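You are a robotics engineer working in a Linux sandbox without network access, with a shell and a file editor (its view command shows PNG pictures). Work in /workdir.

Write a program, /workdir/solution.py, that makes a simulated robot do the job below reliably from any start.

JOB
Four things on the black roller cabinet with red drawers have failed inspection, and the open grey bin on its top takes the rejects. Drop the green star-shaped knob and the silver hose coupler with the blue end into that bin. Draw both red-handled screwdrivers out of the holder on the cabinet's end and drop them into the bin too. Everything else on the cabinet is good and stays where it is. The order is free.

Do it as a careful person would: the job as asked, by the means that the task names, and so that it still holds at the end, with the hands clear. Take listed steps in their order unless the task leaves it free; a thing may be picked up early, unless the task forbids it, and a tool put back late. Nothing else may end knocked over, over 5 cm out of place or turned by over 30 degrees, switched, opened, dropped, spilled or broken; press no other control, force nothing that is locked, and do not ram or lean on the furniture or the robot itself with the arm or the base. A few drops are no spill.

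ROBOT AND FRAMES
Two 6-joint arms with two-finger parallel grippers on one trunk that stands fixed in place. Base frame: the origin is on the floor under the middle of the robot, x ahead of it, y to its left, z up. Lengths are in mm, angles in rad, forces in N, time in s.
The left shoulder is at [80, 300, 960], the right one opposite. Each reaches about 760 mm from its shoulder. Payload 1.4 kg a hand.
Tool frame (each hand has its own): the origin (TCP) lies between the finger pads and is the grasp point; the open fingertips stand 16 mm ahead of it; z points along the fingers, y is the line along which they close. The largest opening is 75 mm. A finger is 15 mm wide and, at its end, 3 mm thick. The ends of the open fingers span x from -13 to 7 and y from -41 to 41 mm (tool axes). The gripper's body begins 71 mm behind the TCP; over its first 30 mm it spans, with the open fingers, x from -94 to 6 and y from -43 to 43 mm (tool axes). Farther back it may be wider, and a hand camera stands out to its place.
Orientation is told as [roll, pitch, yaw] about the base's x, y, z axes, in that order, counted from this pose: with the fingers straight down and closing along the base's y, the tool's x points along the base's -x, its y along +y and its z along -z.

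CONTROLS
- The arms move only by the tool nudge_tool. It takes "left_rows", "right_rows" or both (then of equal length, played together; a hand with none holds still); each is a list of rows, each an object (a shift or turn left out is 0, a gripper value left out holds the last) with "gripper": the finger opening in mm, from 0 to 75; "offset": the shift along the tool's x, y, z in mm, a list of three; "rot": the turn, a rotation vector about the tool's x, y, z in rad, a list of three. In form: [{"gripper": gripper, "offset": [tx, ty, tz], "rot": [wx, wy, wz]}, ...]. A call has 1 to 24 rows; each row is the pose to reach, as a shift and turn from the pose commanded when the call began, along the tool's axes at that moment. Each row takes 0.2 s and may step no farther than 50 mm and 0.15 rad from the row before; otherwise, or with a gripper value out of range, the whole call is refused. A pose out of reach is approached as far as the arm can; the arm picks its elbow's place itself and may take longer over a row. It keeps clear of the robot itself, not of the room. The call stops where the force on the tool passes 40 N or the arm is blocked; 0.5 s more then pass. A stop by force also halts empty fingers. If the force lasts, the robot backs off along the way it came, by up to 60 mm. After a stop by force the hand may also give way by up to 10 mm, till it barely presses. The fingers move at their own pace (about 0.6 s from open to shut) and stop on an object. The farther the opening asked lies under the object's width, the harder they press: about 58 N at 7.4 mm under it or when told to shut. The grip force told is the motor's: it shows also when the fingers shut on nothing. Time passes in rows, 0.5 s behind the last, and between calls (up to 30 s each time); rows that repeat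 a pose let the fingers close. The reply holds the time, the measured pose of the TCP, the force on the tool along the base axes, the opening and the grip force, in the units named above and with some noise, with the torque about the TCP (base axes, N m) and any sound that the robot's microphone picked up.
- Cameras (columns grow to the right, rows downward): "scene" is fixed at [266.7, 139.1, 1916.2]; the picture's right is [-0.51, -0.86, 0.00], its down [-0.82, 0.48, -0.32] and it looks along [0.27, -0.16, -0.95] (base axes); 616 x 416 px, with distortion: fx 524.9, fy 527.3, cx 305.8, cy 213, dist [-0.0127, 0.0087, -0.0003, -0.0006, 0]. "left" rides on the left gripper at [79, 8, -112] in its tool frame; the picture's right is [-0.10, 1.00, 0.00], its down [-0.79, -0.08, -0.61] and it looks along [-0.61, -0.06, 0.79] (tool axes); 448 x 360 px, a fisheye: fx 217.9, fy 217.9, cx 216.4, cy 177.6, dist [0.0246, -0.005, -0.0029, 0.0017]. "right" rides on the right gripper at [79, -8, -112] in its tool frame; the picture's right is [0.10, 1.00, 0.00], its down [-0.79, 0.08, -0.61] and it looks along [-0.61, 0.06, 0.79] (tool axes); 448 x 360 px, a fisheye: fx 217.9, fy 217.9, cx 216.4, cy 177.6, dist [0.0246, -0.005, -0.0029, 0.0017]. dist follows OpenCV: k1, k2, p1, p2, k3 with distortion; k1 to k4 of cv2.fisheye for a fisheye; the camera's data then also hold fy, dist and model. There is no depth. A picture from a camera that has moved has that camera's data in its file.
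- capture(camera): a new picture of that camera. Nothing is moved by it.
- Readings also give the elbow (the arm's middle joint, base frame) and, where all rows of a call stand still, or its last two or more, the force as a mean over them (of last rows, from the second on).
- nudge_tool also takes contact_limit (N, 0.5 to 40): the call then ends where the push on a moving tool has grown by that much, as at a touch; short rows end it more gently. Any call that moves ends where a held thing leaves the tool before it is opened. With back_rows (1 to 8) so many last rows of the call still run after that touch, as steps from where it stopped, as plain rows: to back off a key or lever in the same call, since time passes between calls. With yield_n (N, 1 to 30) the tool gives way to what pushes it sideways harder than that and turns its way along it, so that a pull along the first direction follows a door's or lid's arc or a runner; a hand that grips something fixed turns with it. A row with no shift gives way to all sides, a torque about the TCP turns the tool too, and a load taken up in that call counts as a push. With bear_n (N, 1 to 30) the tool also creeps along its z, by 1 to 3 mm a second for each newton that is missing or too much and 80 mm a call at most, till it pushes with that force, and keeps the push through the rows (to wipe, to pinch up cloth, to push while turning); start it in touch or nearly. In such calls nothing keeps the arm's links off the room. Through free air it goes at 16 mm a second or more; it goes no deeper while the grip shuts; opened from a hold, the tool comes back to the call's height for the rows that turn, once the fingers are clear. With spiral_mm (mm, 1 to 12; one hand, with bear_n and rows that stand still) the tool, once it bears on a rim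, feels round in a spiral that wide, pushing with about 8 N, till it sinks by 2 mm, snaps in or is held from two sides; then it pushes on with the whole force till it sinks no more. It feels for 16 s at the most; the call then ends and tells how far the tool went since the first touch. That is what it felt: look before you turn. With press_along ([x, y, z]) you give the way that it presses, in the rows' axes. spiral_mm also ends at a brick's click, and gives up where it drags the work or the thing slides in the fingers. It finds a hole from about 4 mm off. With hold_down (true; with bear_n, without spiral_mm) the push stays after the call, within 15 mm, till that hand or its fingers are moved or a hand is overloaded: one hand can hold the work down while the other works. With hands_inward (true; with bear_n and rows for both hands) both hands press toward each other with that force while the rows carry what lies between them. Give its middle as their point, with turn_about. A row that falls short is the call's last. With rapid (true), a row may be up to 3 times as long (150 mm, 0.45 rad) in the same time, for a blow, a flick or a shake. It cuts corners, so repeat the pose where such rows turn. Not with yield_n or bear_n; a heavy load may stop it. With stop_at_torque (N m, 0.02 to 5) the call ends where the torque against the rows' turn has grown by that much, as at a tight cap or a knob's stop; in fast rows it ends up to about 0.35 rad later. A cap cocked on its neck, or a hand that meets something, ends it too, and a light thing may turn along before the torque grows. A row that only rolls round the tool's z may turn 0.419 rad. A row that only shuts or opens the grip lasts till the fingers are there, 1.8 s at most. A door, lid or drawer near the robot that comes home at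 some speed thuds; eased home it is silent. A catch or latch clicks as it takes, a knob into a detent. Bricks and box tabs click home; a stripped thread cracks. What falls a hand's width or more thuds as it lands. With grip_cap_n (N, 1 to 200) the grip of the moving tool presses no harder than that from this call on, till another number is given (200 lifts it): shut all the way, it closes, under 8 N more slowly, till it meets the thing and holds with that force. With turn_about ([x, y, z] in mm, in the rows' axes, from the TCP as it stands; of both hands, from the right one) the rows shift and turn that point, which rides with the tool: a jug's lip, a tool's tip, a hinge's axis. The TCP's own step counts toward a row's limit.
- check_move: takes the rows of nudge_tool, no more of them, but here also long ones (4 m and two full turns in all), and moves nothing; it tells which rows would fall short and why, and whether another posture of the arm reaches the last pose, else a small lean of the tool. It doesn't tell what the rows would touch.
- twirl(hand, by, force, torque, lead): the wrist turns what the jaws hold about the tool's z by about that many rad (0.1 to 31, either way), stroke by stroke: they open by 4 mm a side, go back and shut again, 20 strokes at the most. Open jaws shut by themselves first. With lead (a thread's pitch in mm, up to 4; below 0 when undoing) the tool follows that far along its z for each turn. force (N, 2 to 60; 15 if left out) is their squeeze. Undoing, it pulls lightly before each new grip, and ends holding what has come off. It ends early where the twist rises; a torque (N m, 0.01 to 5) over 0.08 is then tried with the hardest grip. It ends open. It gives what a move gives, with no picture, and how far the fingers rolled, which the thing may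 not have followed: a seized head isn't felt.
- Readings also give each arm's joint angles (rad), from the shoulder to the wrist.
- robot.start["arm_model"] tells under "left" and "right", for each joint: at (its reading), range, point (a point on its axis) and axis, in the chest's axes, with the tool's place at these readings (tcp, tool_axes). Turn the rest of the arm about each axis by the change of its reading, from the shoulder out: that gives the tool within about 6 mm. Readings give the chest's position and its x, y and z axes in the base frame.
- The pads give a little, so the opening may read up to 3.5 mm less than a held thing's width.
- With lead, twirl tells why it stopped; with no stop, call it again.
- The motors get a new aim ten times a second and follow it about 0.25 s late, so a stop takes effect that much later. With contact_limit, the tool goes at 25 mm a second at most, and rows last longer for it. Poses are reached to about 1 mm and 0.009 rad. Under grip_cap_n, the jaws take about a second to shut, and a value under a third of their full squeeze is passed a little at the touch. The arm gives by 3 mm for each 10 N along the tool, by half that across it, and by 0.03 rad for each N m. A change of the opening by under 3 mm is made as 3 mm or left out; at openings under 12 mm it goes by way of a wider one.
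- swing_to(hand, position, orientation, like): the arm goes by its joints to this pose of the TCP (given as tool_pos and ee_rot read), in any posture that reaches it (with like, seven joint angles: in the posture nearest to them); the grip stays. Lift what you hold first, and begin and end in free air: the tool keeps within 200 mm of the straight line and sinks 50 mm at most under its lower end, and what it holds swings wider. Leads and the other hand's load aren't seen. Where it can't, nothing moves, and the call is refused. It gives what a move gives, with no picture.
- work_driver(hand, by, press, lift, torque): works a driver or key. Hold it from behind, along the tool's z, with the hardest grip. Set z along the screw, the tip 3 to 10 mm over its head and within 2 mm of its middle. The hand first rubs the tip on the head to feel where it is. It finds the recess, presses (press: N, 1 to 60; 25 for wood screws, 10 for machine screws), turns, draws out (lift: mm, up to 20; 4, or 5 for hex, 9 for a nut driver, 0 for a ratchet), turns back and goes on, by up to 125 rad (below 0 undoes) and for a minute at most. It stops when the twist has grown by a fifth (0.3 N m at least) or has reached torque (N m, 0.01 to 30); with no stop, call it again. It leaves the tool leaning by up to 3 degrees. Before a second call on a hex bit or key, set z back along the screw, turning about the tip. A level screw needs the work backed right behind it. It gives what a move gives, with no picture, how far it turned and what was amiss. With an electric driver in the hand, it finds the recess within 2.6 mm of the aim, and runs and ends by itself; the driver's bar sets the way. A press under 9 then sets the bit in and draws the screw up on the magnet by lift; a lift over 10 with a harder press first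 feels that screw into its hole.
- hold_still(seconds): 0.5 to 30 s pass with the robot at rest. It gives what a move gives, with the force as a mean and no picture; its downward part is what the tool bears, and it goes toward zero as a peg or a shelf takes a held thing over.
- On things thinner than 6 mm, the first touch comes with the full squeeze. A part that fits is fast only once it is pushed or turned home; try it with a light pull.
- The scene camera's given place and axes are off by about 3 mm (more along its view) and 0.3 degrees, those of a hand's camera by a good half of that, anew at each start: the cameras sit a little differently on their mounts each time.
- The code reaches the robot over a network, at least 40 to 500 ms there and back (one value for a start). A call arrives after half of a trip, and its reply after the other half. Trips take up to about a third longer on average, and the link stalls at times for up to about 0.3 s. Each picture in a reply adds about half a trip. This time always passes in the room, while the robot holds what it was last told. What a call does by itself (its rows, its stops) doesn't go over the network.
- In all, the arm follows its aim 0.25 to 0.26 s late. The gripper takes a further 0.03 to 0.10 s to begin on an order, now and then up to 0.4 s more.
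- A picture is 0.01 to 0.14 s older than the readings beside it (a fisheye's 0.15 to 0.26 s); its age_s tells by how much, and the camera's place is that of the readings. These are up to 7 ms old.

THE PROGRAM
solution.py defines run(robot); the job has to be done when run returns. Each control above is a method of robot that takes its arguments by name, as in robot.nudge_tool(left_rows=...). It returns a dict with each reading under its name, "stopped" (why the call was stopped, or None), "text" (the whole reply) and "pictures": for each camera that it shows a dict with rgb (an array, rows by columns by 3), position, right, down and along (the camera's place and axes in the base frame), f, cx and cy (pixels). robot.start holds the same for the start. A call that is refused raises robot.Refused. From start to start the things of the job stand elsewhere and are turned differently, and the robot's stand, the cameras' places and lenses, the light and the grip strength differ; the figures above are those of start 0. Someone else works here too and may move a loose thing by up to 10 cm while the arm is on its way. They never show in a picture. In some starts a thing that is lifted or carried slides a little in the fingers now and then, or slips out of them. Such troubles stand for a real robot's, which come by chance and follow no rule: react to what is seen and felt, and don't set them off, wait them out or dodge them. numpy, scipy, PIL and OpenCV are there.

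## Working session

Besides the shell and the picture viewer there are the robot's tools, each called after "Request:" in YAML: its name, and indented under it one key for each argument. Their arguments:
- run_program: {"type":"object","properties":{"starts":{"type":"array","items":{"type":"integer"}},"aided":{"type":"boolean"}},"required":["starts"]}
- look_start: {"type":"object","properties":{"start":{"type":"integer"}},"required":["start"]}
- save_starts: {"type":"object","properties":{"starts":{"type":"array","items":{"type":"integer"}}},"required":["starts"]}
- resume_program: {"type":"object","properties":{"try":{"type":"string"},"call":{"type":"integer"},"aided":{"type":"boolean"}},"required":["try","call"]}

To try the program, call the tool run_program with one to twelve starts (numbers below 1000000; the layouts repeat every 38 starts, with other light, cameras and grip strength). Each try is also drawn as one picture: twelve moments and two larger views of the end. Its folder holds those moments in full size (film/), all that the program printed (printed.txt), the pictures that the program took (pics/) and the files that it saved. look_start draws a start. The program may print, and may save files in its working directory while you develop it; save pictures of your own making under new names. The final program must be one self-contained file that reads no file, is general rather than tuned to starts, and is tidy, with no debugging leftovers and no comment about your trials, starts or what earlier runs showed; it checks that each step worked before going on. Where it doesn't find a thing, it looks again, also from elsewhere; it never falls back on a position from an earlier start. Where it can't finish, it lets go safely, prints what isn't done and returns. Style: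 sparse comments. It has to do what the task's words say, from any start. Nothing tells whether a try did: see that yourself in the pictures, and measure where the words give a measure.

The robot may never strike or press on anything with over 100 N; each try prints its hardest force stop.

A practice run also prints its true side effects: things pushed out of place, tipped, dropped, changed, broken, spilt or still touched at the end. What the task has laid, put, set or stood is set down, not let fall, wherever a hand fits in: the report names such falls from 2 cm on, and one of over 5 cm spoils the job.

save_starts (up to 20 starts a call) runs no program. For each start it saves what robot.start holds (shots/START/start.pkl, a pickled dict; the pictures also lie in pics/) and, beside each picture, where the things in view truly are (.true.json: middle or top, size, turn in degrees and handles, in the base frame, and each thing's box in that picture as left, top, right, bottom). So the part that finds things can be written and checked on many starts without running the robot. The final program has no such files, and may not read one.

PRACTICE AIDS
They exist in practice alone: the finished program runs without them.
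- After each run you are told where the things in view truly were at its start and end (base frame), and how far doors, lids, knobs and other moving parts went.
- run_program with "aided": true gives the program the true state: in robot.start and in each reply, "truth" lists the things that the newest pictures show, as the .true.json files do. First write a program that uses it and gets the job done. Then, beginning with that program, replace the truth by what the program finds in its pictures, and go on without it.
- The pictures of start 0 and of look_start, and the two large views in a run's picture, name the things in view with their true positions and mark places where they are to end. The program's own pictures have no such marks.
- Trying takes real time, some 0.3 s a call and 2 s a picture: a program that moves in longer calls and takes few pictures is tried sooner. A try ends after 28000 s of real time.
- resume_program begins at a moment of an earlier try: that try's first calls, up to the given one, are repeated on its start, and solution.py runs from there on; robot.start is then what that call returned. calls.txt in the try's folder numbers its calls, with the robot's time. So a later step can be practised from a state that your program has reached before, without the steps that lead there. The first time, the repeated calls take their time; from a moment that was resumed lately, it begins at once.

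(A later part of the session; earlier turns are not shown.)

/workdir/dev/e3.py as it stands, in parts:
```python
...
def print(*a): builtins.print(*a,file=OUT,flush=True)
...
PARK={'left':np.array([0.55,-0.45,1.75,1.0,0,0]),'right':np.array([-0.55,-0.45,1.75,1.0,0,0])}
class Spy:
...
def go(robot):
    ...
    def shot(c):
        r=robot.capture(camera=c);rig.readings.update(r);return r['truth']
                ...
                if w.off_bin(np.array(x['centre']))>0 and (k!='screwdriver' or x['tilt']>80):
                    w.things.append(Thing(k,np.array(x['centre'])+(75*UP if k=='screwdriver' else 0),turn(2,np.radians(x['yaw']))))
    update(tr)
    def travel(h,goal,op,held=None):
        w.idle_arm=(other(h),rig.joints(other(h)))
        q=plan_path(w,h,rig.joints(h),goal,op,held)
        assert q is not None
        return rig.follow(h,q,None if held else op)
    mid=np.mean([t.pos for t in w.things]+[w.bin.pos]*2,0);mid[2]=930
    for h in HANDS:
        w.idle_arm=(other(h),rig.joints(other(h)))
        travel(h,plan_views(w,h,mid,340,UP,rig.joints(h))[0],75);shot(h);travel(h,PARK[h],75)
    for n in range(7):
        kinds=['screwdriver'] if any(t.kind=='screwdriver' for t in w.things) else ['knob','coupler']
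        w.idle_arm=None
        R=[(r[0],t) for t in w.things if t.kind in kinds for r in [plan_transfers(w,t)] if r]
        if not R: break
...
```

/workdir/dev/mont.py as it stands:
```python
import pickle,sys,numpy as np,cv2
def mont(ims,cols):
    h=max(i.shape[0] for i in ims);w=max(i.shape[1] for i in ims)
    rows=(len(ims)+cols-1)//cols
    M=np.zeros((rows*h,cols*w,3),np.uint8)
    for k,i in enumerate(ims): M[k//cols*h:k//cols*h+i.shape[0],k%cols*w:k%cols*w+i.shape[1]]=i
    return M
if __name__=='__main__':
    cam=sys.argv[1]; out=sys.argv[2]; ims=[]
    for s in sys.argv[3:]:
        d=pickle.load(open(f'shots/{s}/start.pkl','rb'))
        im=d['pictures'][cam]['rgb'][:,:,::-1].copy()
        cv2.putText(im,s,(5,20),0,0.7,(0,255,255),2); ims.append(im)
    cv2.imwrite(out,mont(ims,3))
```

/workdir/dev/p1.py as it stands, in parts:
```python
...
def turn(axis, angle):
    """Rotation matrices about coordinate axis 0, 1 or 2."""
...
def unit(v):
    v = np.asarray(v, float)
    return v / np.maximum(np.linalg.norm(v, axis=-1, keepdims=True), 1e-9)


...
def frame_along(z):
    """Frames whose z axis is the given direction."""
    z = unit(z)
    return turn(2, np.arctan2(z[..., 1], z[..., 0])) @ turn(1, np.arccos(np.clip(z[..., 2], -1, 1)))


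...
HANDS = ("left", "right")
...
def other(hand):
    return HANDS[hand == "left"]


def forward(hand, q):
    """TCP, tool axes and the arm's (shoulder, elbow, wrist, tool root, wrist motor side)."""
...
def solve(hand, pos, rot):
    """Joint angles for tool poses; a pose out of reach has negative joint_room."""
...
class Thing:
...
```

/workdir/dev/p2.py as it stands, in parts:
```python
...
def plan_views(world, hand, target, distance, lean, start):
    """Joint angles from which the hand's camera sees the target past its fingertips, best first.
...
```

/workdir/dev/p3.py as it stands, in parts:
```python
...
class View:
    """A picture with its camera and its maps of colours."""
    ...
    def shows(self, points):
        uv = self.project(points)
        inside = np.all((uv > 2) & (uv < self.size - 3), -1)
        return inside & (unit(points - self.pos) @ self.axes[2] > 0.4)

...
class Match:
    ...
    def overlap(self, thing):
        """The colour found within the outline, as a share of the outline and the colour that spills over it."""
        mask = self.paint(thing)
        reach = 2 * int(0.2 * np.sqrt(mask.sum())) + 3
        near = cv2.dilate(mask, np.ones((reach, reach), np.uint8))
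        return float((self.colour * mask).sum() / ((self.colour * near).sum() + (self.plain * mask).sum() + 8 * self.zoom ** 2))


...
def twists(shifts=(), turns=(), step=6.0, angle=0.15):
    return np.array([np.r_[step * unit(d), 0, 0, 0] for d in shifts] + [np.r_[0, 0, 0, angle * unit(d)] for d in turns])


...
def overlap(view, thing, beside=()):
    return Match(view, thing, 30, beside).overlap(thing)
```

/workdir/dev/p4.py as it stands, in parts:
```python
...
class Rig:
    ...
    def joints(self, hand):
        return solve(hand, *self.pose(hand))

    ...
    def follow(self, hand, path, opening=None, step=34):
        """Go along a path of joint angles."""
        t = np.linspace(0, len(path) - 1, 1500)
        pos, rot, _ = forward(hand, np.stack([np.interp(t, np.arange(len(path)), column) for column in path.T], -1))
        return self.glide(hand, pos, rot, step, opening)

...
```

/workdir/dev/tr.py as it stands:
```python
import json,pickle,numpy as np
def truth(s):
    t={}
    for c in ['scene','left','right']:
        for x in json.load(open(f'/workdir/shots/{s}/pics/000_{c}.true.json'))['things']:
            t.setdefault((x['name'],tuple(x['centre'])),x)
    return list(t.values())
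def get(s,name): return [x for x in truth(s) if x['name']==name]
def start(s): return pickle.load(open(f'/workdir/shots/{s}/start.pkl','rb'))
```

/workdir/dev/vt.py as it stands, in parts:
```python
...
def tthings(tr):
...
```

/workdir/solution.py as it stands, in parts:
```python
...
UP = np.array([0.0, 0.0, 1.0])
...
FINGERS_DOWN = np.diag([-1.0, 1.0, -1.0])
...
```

View /workdir/view/a.png

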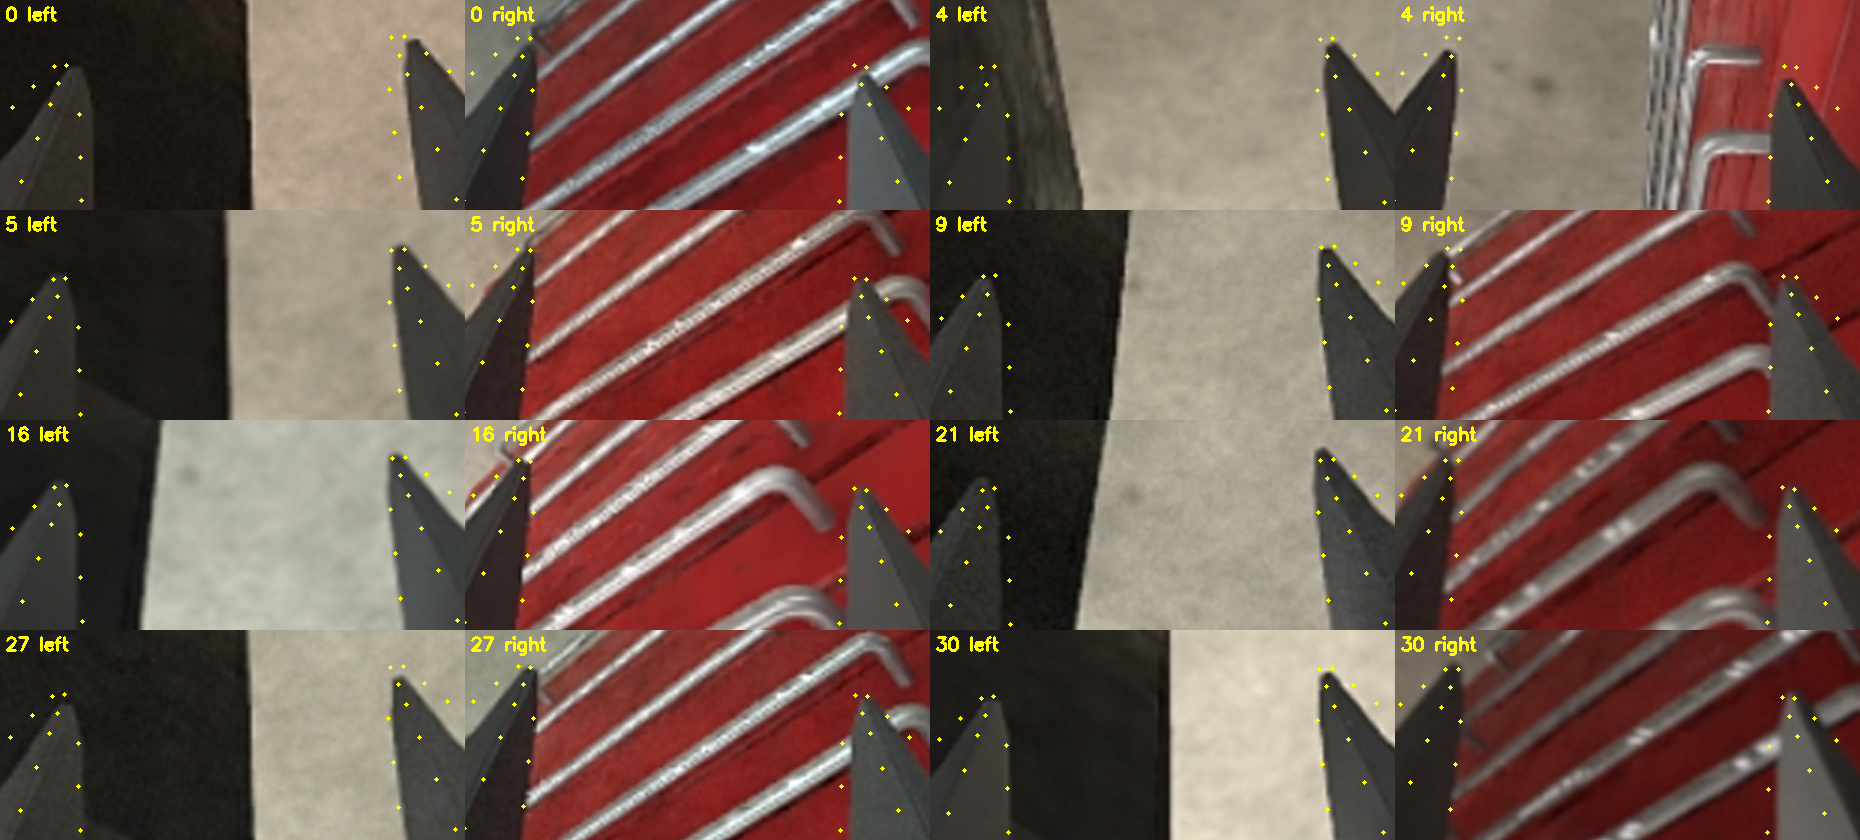

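```bash
cd /workdir/dev && cat > t6.py <<'E'
from vt import *
from scipy.optimize import least_squares
data=[]
for run in ['005_start0','006_start4','006_start5','006_start9','006_start16','006_start21','006_start27']:
  L=pickle.load(open(f'../runs/{run}/log.pkl','rb'))
  for k,c,p,r in L:
        if c=='scene': continue
        v=View(p);T=tthings(r['truth'])
        pos=np.array(r[c+'_tool_pos']);rot=Rotation.from_euler('xyz',r[c+'_ee_rot']).as_matrix()@FINGERS_DOWN
        for t in T:
            if t.kind=='knob': t.rot=t.rot@turn(2,np.pi/7)
        for t in T:
            x=t.raw
            if t.kind=='screwdriver' and not(x['tilt']>88 and abs(x['centre'][2]-910)<1.5): continue
            if t.kind=='coupler' and (x['tilt']>1 or abs(x['centre'][2]-932)>1): continue
            if t.kind=='knob' and (x['tilt']>1 or abs(x['centre'][2]-910)>1): continue
            ref=t.pos+{'bin':950,'coupler':25}.get(t.kind,0)*UP
            if not v.shows(ref): continue
            bes=[u for u in T if u.kind==t.kind and u is not t and u.raw['tilt']>88 and abs(u.raw['centre'][2]-910)<1.5]
            if bes: 
                d=bes[0].pos-t.pos
                if d[0]<0: continue
                t=Thing('pair',t.pos+d/2,turn(2,np.arctan2(d[1],d[0])-np.pi/2));ref=t.pos
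            F=frame_along(ref-v.pos)
            f,_=fit([v],[t],lambda s:twists([F[:,0],F[:,1]]))
            o=overlap(v,f)
            if o>.74: data.append((run,c,k,t.kind,solve(c,pos,rot),pos,rot,(v.pos-pos)@rot,ref,ref+f.pos-t.pos,F,o))
pickle.dump(data,open('bear.pkl','wb'))
for d in data:
    if d[0] in('006_start27','006_start21','005_start0'): print(d[0],d[1],d[2],d[3],'dist',int(np.linalg.norm(d[8]-d[5]-d[6]@d[7])),'err base',d[9]-d[8],'tool',(d[9]-d[8])@d[6],round(d[11],2))
print(len(data))
E
python3 t6.py
```

```text
005_start0 left 7 coupler dist 303 err base [-3.7  0.6 -0.6] tool [-1.   3.4 -1.2] 0.9
005_start0 left 7 bin dist 394 err base [-7.6 -3.6 -3.4] tool [1.7 8.8 1. ] 0.91
005_start0 left 7 knob dist 347 err base [-6.8 -1.4 -1.9] tool [ 0.2  7.2 -0.7] 0.89
005_start0 left 7 pair dist 309 err base [-4.5 -1.4 -3.1] tool [-0.2  5.5  1.3] 0.82
005_start0 right 10 coupler dist 260 err base [6.3 3.  2.3] tool [1.4 6.7 2.5] 0.92
005_start0 right 10 bin dist 369 err base [8.4 3.2 8.2] tool [ 2.4 11.8 -0.9] 0.84
005_start0 right 10 knob dist 341 err base [7.8 0.  4.2] tool [-1.3  8.7  0.6] 0.9
005_start0 left 37 bin dist 124 err base [10.9 11.3 -4.8] tool [-4.5 15.3 -3.9] 0.76
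005_start0 left 42 screwdriver dist 195 err base [-0.2  2.7  1.6] tool [-1.5  2.6 -0.5] 0.83
005_start0 left 80 bin dist 342 err base [ 0.7  3.  -2.5] tool [2.7 2.6 1.3] 0.76
005_start0 left 80 knob dist 237 err base [ 0.2  2.2 -0.4] tool [ 1.4  1.7 -0.4] 0.81
005_start0 left 83 bin dist 221 err base [-0.9  3.7 -4.4] tool [ 5.1  2.6 -0.3] 0.93
005_start0 left 88 bin dist 162 err base [3.  4.6 0.4] tool [-0.4  5.5 -0. ] 0.91
005_start0 left 91 bin dist 163 err base [2.8 4.4 0. ] tool [-0.   5.2  0.1] 0.89
005_start0 right 96 knob dist 264 err base [5.1 1.7 9.3] tool [-8.8  3.4 -5.1] 0.87
005_start0 right 101 knob dist 208 err base [ 3.5 -0.1  8.3] tool [-7.6  1.1 -4.8] 0.85
005_start0 right 103 knob dist 208 err base [3.3 0.1 8.4] tool [-7.4  1.3 -5. ] 0.84
005_start0 right 106 knob dist 257 err base [6.1 1.8 8.7] tool [-9.2  3.9 -4. ] 0.91
005_start0 right 114 knob dist 213 err base [6.4 1.5 7.2] tool [-9.2  3.2 -0.6] 0.87
005_start0 right 117 knob dist 211 err base [5.8 2.1 7.9] tool [-9.1  4.  -1.1] 0.83
005_start0 left 122 knob dist 207 err base [ 0.3  0.8 -0.3] tool [0.3 0.9 0.2] 0.75
005_start0 left 138 bin dist 231 err base [-2.3  1.3 -4.6] tool [ 5.3 -0.2  0. ] 0.92
005_start0 left 143 bin dist 159 err base [ 0.5  1.9 -0.6] tool [ 0.8  1.8 -0.3] 0.9
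005_start0 left 146 bin dist 159 err base [ 0.3  1.4 -1. ] tool [ 1.1  1.3 -0. ] 0.89
006_start21 left 7 coupler dist 313 err base [  7.8 -14.1   6.8] tool [ 12.4 -11.8   3.2] 0.91
006_start21 left 7 bin dist 397 err base [  9.8 -11.8  14.4] tool [ 12.7 -16.4  -3.7] 0.83
006_start21 left 7 knob dist 354 err base [ 6.  -9.6  3.2] tool [ 7.7 -8.1  3.6] 0.89
006_start21 left 7 pair dist 305 err base [ 6.1 -5.6  1. ] tool [ 3.4 -6.7  3.6] 0.81
006_start21 right 10 coupler dist 284 err base [-2.5 -6.4  1. ] tool [-4.4 -2.8 -4.5] 0.9
006_start21 right 10 knob dist 364 err base [-11.6  -0.5  -4.9] tool [  1.3 -12.5   0.4] 0.87
006_start21 right 10 pair dist 355 err base [-12.1   0.7  -6.1] tool [  2.1 -13.3   1.8] 0.84
006_start21 right 13 knob dist 178 err base [  0.2 -10.8  -2. ] tool [ 4.5 -8.5 -5.3] 0.88
006_start21 right 25 bin dist 259 err base [ -0.9 -22.3  -3. ] tool [22.5 -1.5 -0.3] 0.85
006_start21 right 25 knob dist 327 err base [ -5. -19. -13.] tool [21.5  9.2  3.3] 0.9
006_start21 right 25 screwdriver dist 377 err base [ -3.6 -11.  -18.7] tool [14.6 13.9  8.7] 0.8
006_start21 right 30 knob dist 238 err base [-0.6 -7.4 -8.5] tool [8.6 5.5 4.9] 0.92
006_start21 right 33 bin dist 163 err base [  1.6 -11.8  -1.3] tool [11.6 -2.1  1.7] 0.76
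006_start21 right 33 knob dist 238 err base [-0.9 -7.8 -9. ] tool [9.1 5.9 5. ] 0.83
006_start21 right 50 knob dist 332 err base [ -2.2 -17.6 -14. ] tool [20.8  8.4  2.6] 0.9
006_start21 right 55 knob dist 246 err base [-0.1 -6.9 -9.8] tool [9.2 6.  4.7] 0.78
006_start21 right 58 knob dist 248 err base [ -0.3  -7.3 -10.2] tool [9.8 6.5 4.4] 0.78
006_start21 left 63 coupler dist 228 err base [-0.9 -3.2  7.3] tool [-3.9 -3.2 -6.3] 0.84
006_start21 left 63 knob dist 223 err base [-2.8 -4.8 -0.4] tool [ 0.2 -5.6  0.4] 0.88
006_start21 left 68 coupler dist 296 err base [ 2.8 -2.4  6.5] tool [-6.6  0.9 -3.3] 0.76
006_start21 left 68 knob dist 209 err base [-3.6 -3.3  1.5] tool [-1.4 -4.8 -0.8] 0.89
006_start21 left 73 coupler dist 267 err base [ 1.3 -0.8  4.3] tool [-3.6  0.6 -2.8] 0.83
006_start21 left 75 coupler dist 266 err base [ 1.  -0.6  4.9] tool [-3.7  0.5 -3.4] 0.83
006_start21 left 78 coupler dist 287 err base [ 4.1 -3.5  6.3] tool [-7.9  1.4 -2.3] 0.75
006_start21 left 78 knob dist 193 err base [-2.7 -2.9  1.1] tool [-1.4 -3.9 -0.4] 0.88
006_start21 left 81 coupler dist 303 err base [ 1.1 -2.7  2.7] tool [-2.8  2.6  1.2] 0.74
006_start21 right 82 bin dist 514 err base [-23.9  11.2 -35.3] tool [43.9 -2.8  3.4] 0.81
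006_start21 left 86 coupler dist 267 err base [ 1.7 -3.7  5.4] tool [-4.9  4.6  0.8] 0.75
006_start21 left 89 coupler dist 265 err base [ 1.8 -3.7  5.3] tool [-4.8  4.6  0.8] 0.76
006_start21 left 95 knob dist 207 err base [-2.8 -5.   1.1] tool [-1.  -5.7 -0.7] 0.79
006_start21 right 111 bin dist 514 err base [-24.   11.5 -35.2] tool [43.9 -2.6  3.1] 0.81
006_start21 right 140 bin dist 145 err base [-2.1 -7.4 -9.8] tool [ 9.8 -6.6  4. ] 0.82
006_start21 right 143 bin dist 145 err base [ -2.9  -7.5 -10.8] tool [11.  -6.4  4.1] 0.86
006_start27 left 7 coupler dist 331 err base [ 7.9  1.2 -0.2] tool [-0.7 -7.6  2.3] 0.86
006_start27 left 7 knob dist 343 err base [3.5 1.  0.8] tool [-0.3 -3.8  0.1] 0.89
006_start27 left 7 pair dist 280 err base [0.2 1.8 0.6] tool [-1.3 -0.8 -1.2] 0.81
006_start27 right 10 coupler dist 256 err base [5.3 5.8 2.5] tool [4.2 6.3 3.4] 0.93
006_start27 right 10 bin dist 342 err base [5.1 4.  4.7] tool [3.8 7.  0.7] 0.77
006_start27 right 10 knob dist 361 err base [8.6 3.6 6. ] tool [ 2.9 10.7  0.8] 0.9
006_start27 left 13 knob dist 175 err base [ 8.  -3.2 11.1] tool [-11.3  -7.8  -2.8] 0.75
006_start27 left 26 coupler dist 287 err base [ -4.  -10.6   7. ] tool [-12.2   5.4   0.9] 0.87
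006_start27 left 26 bin dist 299 err base [-2.5 -5.3  2.9] tool [-6.2  1.9  0.6] 0.87
006_start27 left 31 coupler dist 199 err base [-2.7 -9.5  8.3] tool [-10.9   7.    0. ] 0.86
006_start27 left 31 bin dist 170 err base [17.   9.7 -5.4] tool [19.5  4.3  3.7] 0.8
006_start27 left 34 coupler dist 201 err base [-2.8 -9.8  8.5] tool [-11.2   7.    0.2] 0.86
006_start27 left 34 bin dist 171 err base [-0.8 -3.7  3. ] tool [-4.   2.7  0.3] 0.79
006_start27 left 40 screwdriver dist 197 err base [ 3.5 -0.5  8.8] tool [-8.5 -2.2 -3.6] 0.83
006_start27 left 47 screwdriver dist 136 err base [ 0.3 -0.9 -0.4] tool [ 0.3 -0.9  0.2] 0.74
006_start27 left 60 bin dist 146 err base [-2.7 -6.9  4.1] tool [-7.8 -3.4 -0.8] 0.91
006_start27 left 63 bin dist 144 err base [-0.1 -4.5  5.8] tool [-7.3  0.3  0.7] 0.88
006_start27 right 68 coupler dist 191 err base [3.5 8.4 5.4] tool [-4.9  8.8 -3.2] 0.89
006_start27 right 68 knob dist 292 err base [ 3.2  6.8 11.4] tool [-8.4  7.2 -8.1] 0.84
006_start27 right 75 coupler dist 134 err base [1.7 7.1 4.4] tool [-3.   7.2 -3.3] 0.77
006_start27 right 75 knob dist 238 err base [ 1.5  4.8 11.2] tool [-7.2  5.  -8.7] 0.81
006_start27 right 77 coupler dist 134 err base [1.9 7.6 4. ] tool [-2.9  7.8 -2.8] 0.74
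006_start27 right 77 knob dist 238 err base [ 1.8  4.4 11.2] tool [-7.4  4.7 -8.4] 0.81
006_start27 right 80 knob dist 286 err base [ 4.5  7.  11.6] tool [-9.5  7.7 -7.4] 0.89
006_start27 right 86 knob dist 241 err base [2.9 9.2 8.5] tool [-5.6  9.7 -6.5] 0.77
006_start27 right 98 knob dist 233 err base [4.2 8.4 8.3] tool [-6.6  9.2 -5.4] 0.85
006_start27 right 101 bin dist 245 err base [-0.6  0.2 -0.1] tool [0.  0.7 0. ] 0.75
006_start27 right 106 bin dist 176 err base [-7.   4.1  2.5] tool [-3.5  7.6 -1.4] 0.79
006_start27 right 109 bin dist 175 err base [-7.   4.2  3. ] tool [-4.   7.5 -1.7] 0.78
006_start27 left 114 knob dist 216 err base [ 1.9 -3.6  3.4] tool [-5.  -0.3 -1.8] 0.77
006_start27 left 129 bin dist 185 err base [ -1.8 -13.4   7.3] tool [ -9.7 -11.7   2.1] 0.82
006_start27 left 134 bin dist 152 err base [ 1.1 -0.1  4.4] tool [-4.2  0.6 -1.3] 0.93
006_start27 left 137 bin dist 152 err base [1.4 0.5 4.4] tool [-4.2  1.2 -1.4] 0.93
195
```

```bash
cd /workdir/dev && cat > t7.py <<'E'
from vt import *
from scipy.optimize import least_squares
D=pickle.load(open('bear.pkl','rb'))
D=[d for d in D if d[3]!='bin' or d[11]>.84]
def res(d,dq,cam=np.zeros(3),crot=np.zeros(3),base=np.zeros(6)):
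    run,c,k,kind,q,pos,rot,cm,ref,seen,F,o=d
    p2,R2,_=forward(c,q+dq)
    B=cv2.Rodrigues(base[3:].copy())[0];p2=B@(p2-[0,0,960])+[0,0,960]+base[:3];R2=B@R2
    loc=(ref-p2)@R2-cm-cam; loc=cv2.Rodrigues(crot.copy())[0]@loc
    obs=(seen-pos)@rot-cm
    return (unit(loc)-unit(obs))*np.linalg.norm(obs)
keys=sorted({d[:2] for d in D})
for key in keys:
    S=[d for d in D if d[:2]==key]
    r0=np.array([res(d,np.zeros(6)) for d in S])
    f=lambda p:np.r_[np.concatenate([res(d,p[:6],p[6:9]) for d in S]),p[:6]/.03,p[6:9]/1.7]
    p=least_squares(f,np.zeros(9),loss='soft_l1',x_scale=[.01]*6+[1]*3).x
    r1=np.array([res(d,p[:6],p[6:9]) for d in S])
    g=lambda p:np.r_[np.concatenate([res(d,np.zeros(6),p[:3],p[3:]) for d in S]),p[:3]/10,p[3:]/.1]
    p2=least_squares(g,np.zeros(6),loss='soft_l1',x_scale=[1]*3+[.01]*3).x
    r2=np.array([res(d,np.zeros(6),p2[:3],p2[3:]) for d in S])
    n=lambda r:np.sqrt((r**2).sum(1).mean())
    print(key,len(S),f'rms {n(r0):.1f} -> joints {n(r1):.1f} mount {n(r2):.1f}','dq deg',np.degrees(p[:6]),'cam',p[6:])
E
python3 t7.py; python3 -c "
from tr import *
s=start(0);print(s['text']);print(s['arm_model']['left'])"
```

```text
('005_start0', 'left') 13 rms 5.0 -> joints 2.3 mount 2.9 dq deg [-0.1 -0.4  1.2 -1.5 -0.4 -0.4] cam [ 0.6 -2.4 -0.8]
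('005_start0', 'right') 9 rms 9.8 -> joints 1.4 mount 3.3 dq deg [0.  0.8 0.  0.7 0.  0.2] cam [ 0.8  0.4 -3. ]
('006_start16', 'left') 7 rms 8.9 -> joints 3.4 mount 4.2 dq deg [-1.1 -0.1 -0.2 -0.6 -2.7 -0.3] cam [-0.1 -0.  -1. ]
('006_start16', 'right') 10 rms 6.8 -> joints 1.8 mount 2.6 dq deg [ 0.6 -1.3  1.5 -1.2  1.   0.8] cam [-1.5  2.7 -0.1]
('006_start21', 'left') 15 rms 8.0 -> joints 1.6 mount 3.6 dq deg [0.4 0.4 0.2 0.6 0.2 2.4] cam [-5.9  2.3 -0.5]
('006_start21', 'right') 13 rms 16.0 -> joints 1.9 mount 5.7 dq deg [-0.  -0.7  2.  -2.8 -1.   2.2] cam [-7.6  1.   0.3]
('006_start27', 'left') 15 rms 8.7 -> joints 2.7 mount 3.5 dq deg [ 0.1 -0.4  1.1 -0.1  0.4  3. ] cam [ 1.7 -3.1  0.1]
('006_start27', 'right') 11 rms 11.5 -> joints 0.7 mount 1.5 dq deg [-0.7 -0.1  0.4  1.  -0.7 -1.9] cam [0.7 0.  0.3]
('006_start4', 'left') 6 rms 15.0 -> joints 2.9 mount 8.3 dq deg [ 0.7  0.8  1.5 -0.3 -0.5 -1.9] cam [-1.8  0.2  1.3]
('006_start4', 'right') 16 rms 8.6 -> joints 2.7 mount 4.4 dq deg [ 1.3 -1.6  2.2 -2.8  2.1  3.3] cam [-0.3  0.5 -0.9]
('006_start5', 'left') 12 rms 11.1 -> joints 1.7 mount 3.9 dq deg [-0.9 -1.3  2.2 -2.4 -1.  -1.4] cam [-4.2 -2.2 -1.1]
('006_start5', 'right') 7 rms 4.0 -> joints 0.7 mount 1.2 dq deg [-0.5 -0.1  0.4 -0.  -1.5 -1.9] cam [-0.5  0.4 -0.4]
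('006_start9', 'left') 6 rms 5.1 -> joints 0.8 mount 2.4 dq deg [ 0.7 -2.3  3.9 -2.5  0.8 -1.7] cam [-0.4 -0.5  0.6]
('006_start9', 'right') 11 rms 8.3 -> joints 2.3 mount 2.3 dq deg [ 0.6  0.9 -0.9  0.5  1.  -3.8] cam [-1.2  1.1 -1.3]
clock: 0.0
left_tool_pos: [396.6, 303.1, 885.6]
left_ee_rot: [0.007, 0.0, 0.002]
left_wrist_force: [-0.2, -0.3, -0.2]
left_ft_torque: [0.03, 0.03, 0.01]
left_opening: 75.1
left_finger_force: 0.0
left_joint angles: [-0.005, 0.464, 0.0, 1.628, 1.049, 1.578, -0.003]
left_elbow: [198.1, 300.9, 1196.1]
right_tool_pos: [396.9, -302.6, 884.3]
right_ee_rot: [-0.007, 0.0, 0.0]
right_wrist_force: [-0.3, -0.3, 0.6]
right_ft_torque: [-0.01, 0.0, 0.03]
right_opening: 75.1
right_finger_force: 0.1
right_joint angles: [-0.003, 0.466, 0.0, 1.63, 1.044, 1.578, -0.003]
right_elbow: [199.1, -301.0, 1196.1]
chest position: [0.1, -0.2, 959.8]
chest axes: [[1.0, 0.0, 0.0], [0.0, 1.0, 0.0], [0.0, 0.0, 1.0]]
{'at': [-0.00559, 0.46478, 0.0, 1.62804, 1.04894, 1.57725, -0.00384], 'range': [[-2.58309, 3.01942], [-1.53589, 2.05949], [0.0, 0.0], [0.03491, 3.05433], [-1.53589, 1.53589], [0.03491, 3.10669], [-2.05949, 2.05949]], 'point': [[60.0, 300.0, -40.9], [80.0, 300.1, 0.0], [80.0, 300.1, 0.0], [198.3, 300.8, 236.0], [440.6, 302.1, 165.9], [480.1, 302.4, 91.8], [440.6, 302.4, 56.6]], 'axis': [[0.0, 0.0, -1.0], [-0.0056, 1.0, 0.0], [0.0, 0.0, 0.0], [-0.0056, 1.0, 0.0], [-0.0056, 1.0, 0.0], [1.0, 0.0056, -0.0001], [0.0001, -0.0064, 1.0]], 'slides': [False, False, False, False, False, False, False], 'tcp': [396.6, 303.1, -74.4], 'tool_axes': [[-1.0, -0.0018, 0.0001], [-0.0018, 1.0, 0.0064], [-0.0001, 0.0064, -1.0]]}
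```

```bash
cd /workdir/dev && python3 - <<'E'
s=open('e3.py').read()
head=s[:s.index("    mid=np.mean(")]
body='''    mid=np.mean([t.pos for t in w.things]+[w.bin.pos],0);mid[2]=930
    for h in HANDS:
        w.idle_arm=(other(h),rig.joints(other(h)))
        q0=plan_views(w,h,mid,380,UP,rig.joints(h))[0];travel(h,q0,75);shot(h)
        if h=='left':
          for j in range(6):
            for sg in (1,-1):
                d=np.zeros(6);d[j]=sg*(.1 if j<3 else .2)
                rig.follow(h,np.r_[np.linspace(q0,q0+d,20),np.linspace(q0+d,q0,20)],step=15);shot(h)
        rng=np.random.default_rng(1)
        for k in range(12):
            qs=plan_views(w,h,mid,rng.uniform(300,400),UP+rng.normal(size=3)*[.6,.6,0],rng.normal(size=6)*[0,0,0,3,3,6]+q0)
            travel(h,qs[0],75);shot(h)
        travel(h,PARK[h],75)
'''
open('e4.py','w').write(head+body)
E
cat p1.py p2.py p4.py e4.py > ../solution.py
```

```text
(no output)
```

Request:
run_program:
  starts: [21,27]
  aided: true

```text
start 21: the program ran to its end; ended at 176 s after 93 calls; force stops 0; side effects: none; picture: runs/007_start21/film.png
truly, at the start (base frame, mm): quick coupler middle [356.0, -95.0, 932.0], turned 84.0 degrees; order bin middle [582.0, -127.0, 950.0], turned -140.0 degrees; star knob middle [503.0, 24.0, 910.0], turned 136.0 degrees; screwdriver middle [494.0, 139.0, 910.0], turned 153.0 degrees; screwdriver middle [519.0, 164.0, 910.0], turned 153.0 degrees; top cabinet drawer middle [639.0, -274.0, 810.0], slid to 0.0 (shut 0.0, open 360.0); fifth cabinet drawer middle [639.0, -273.0, 730.0], slid to 0.0 (shut 0.0, open 360.0); bearing flange middle [672.0, -339.0, 930.0], turned 45.0 degrees; fourth cabinet drawer middle [639.0, -273.0, 650.0], slid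 to 0.0 (shut 0.0, open 360.0); shop rag middle [722.0, -262.0, 912.0], its own corners [[806.0, -290.0, 901.0], [750.0, -206.0, 901.0], [639.0, -291.0, 936.0], [728.0, -214.0, 906.0]], 44% lying open
truly, at the end (base frame, mm): quick coupler middle [356.0, -95.0, 932.0], turned 84.0 degrees; order bin middle [582.0, -127.0, 950.0], turned -140.0 degrees; star knob middle [503.0, 24.0, 910.0], turned 136.0 degrees; screwdriver middle [494.0, 139.0, 910.0], turned 153.0 degrees; screwdriver middle [519.0, 164.0, 910.0], turned 153.0 degrees
truly, parts that move: top cabinet drawer slides from 0 (shut) to 360 (open) mm: 0 at the start, 0 to 0 on the way, 0 at the end; fifth cabinet drawer slides from 0 (shut) to 360 (open) mm: 0 at the start, 0 to 0 on the way, 0 at the end; fourth cabinet drawer slides from 0 (shut) to 360 (open) mm: 0 at the start, 0 to 0 on the way, 0 at the end; wrench socket turns from 0 (shut) to 360 (open) degrees: -0 at the start, -0 to -0 on the way, -0 at the end

start 27: the program ran to its end; ended at 258 s after 99 calls; force stops 0; side effects: none; picture: runs/007_start27/film.png
truly, at the start (base frame, mm): quick coupler middle [421.0, -18.0, 932.0], turned 165.0 degrees; order bin middle [588.0, -63.0, 950.0], turned 135.0 degrees; star knob middle [490.0, 103.0, 910.0], turned -69.0 degrees; screwdriver middle [494.0, 210.0, 910.0], turned 153.0 degrees; screwdriver middle [519.0, 235.0, 910.0], turned 153.0 degrees; impact socket middle [410.0, -35.0, 813.0], turned 45.0 degrees; top cabinet drawer middle [639.0, -203.0, 810.0], slid to 0.0 (shut 0.0, open 360.0); bearing flange middle [672.0, -269.0, 930.0], turned 45.0 degrees; fifth cabinet drawer middle [639.0, -202.0, 730.0], slid to 0.0 (shut 0.0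, open 360.0); fourth cabinet drawer middle [639.0, -202.0, 650.0], slid to 0.0 (shut 0.0, open 360.0); shop rag middle [722.0, -191.0, 912.0], its own corners [[806.0, -219.0, 901.0], [750.0, -136.0, 901.0], [639.0, -220.0, 936.0], [728.0, -143.0, 906.0]], 44% lying open; push rod middle [754.0, -331.0, 904.0], turned 60.0 degrees
truly, at the end (base frame, mm): quick coupler middle [421.0, -18.0, 932.0], turned 165.0 degrees; order bin middle [588.0, -63.0, 950.0], turned 135.0 degrees; star knob middle [490.0, 103.0, 910.0], turned -69.0 degrees; screwdriver middle [494.0, 210.0, 910.0], turned 153.0 degrees; screwdriver middle [519.0, 235.0, 910.0], turned 153.0 degrees
truly, parts that move: top cabinet drawer slides from 0 (shut) to 360 (open) mm: 0 at the start, 0 to 0 on the way, 0 at the end; fifth cabinet drawer slides from 0 (shut) to 360 (open) mm: 0 at the start, 0 to 0 on the way, 0 at the end; fourth cabinet drawer slides from 0 (shut) to 360 (open) mm: 0 at the start, 0 to 0 on the way, 0 at the end; wrench socket turns from 0 (shut) to 360 (open) degrees: -0 at the start, -0 to -0 on the way, -0 at the end
```

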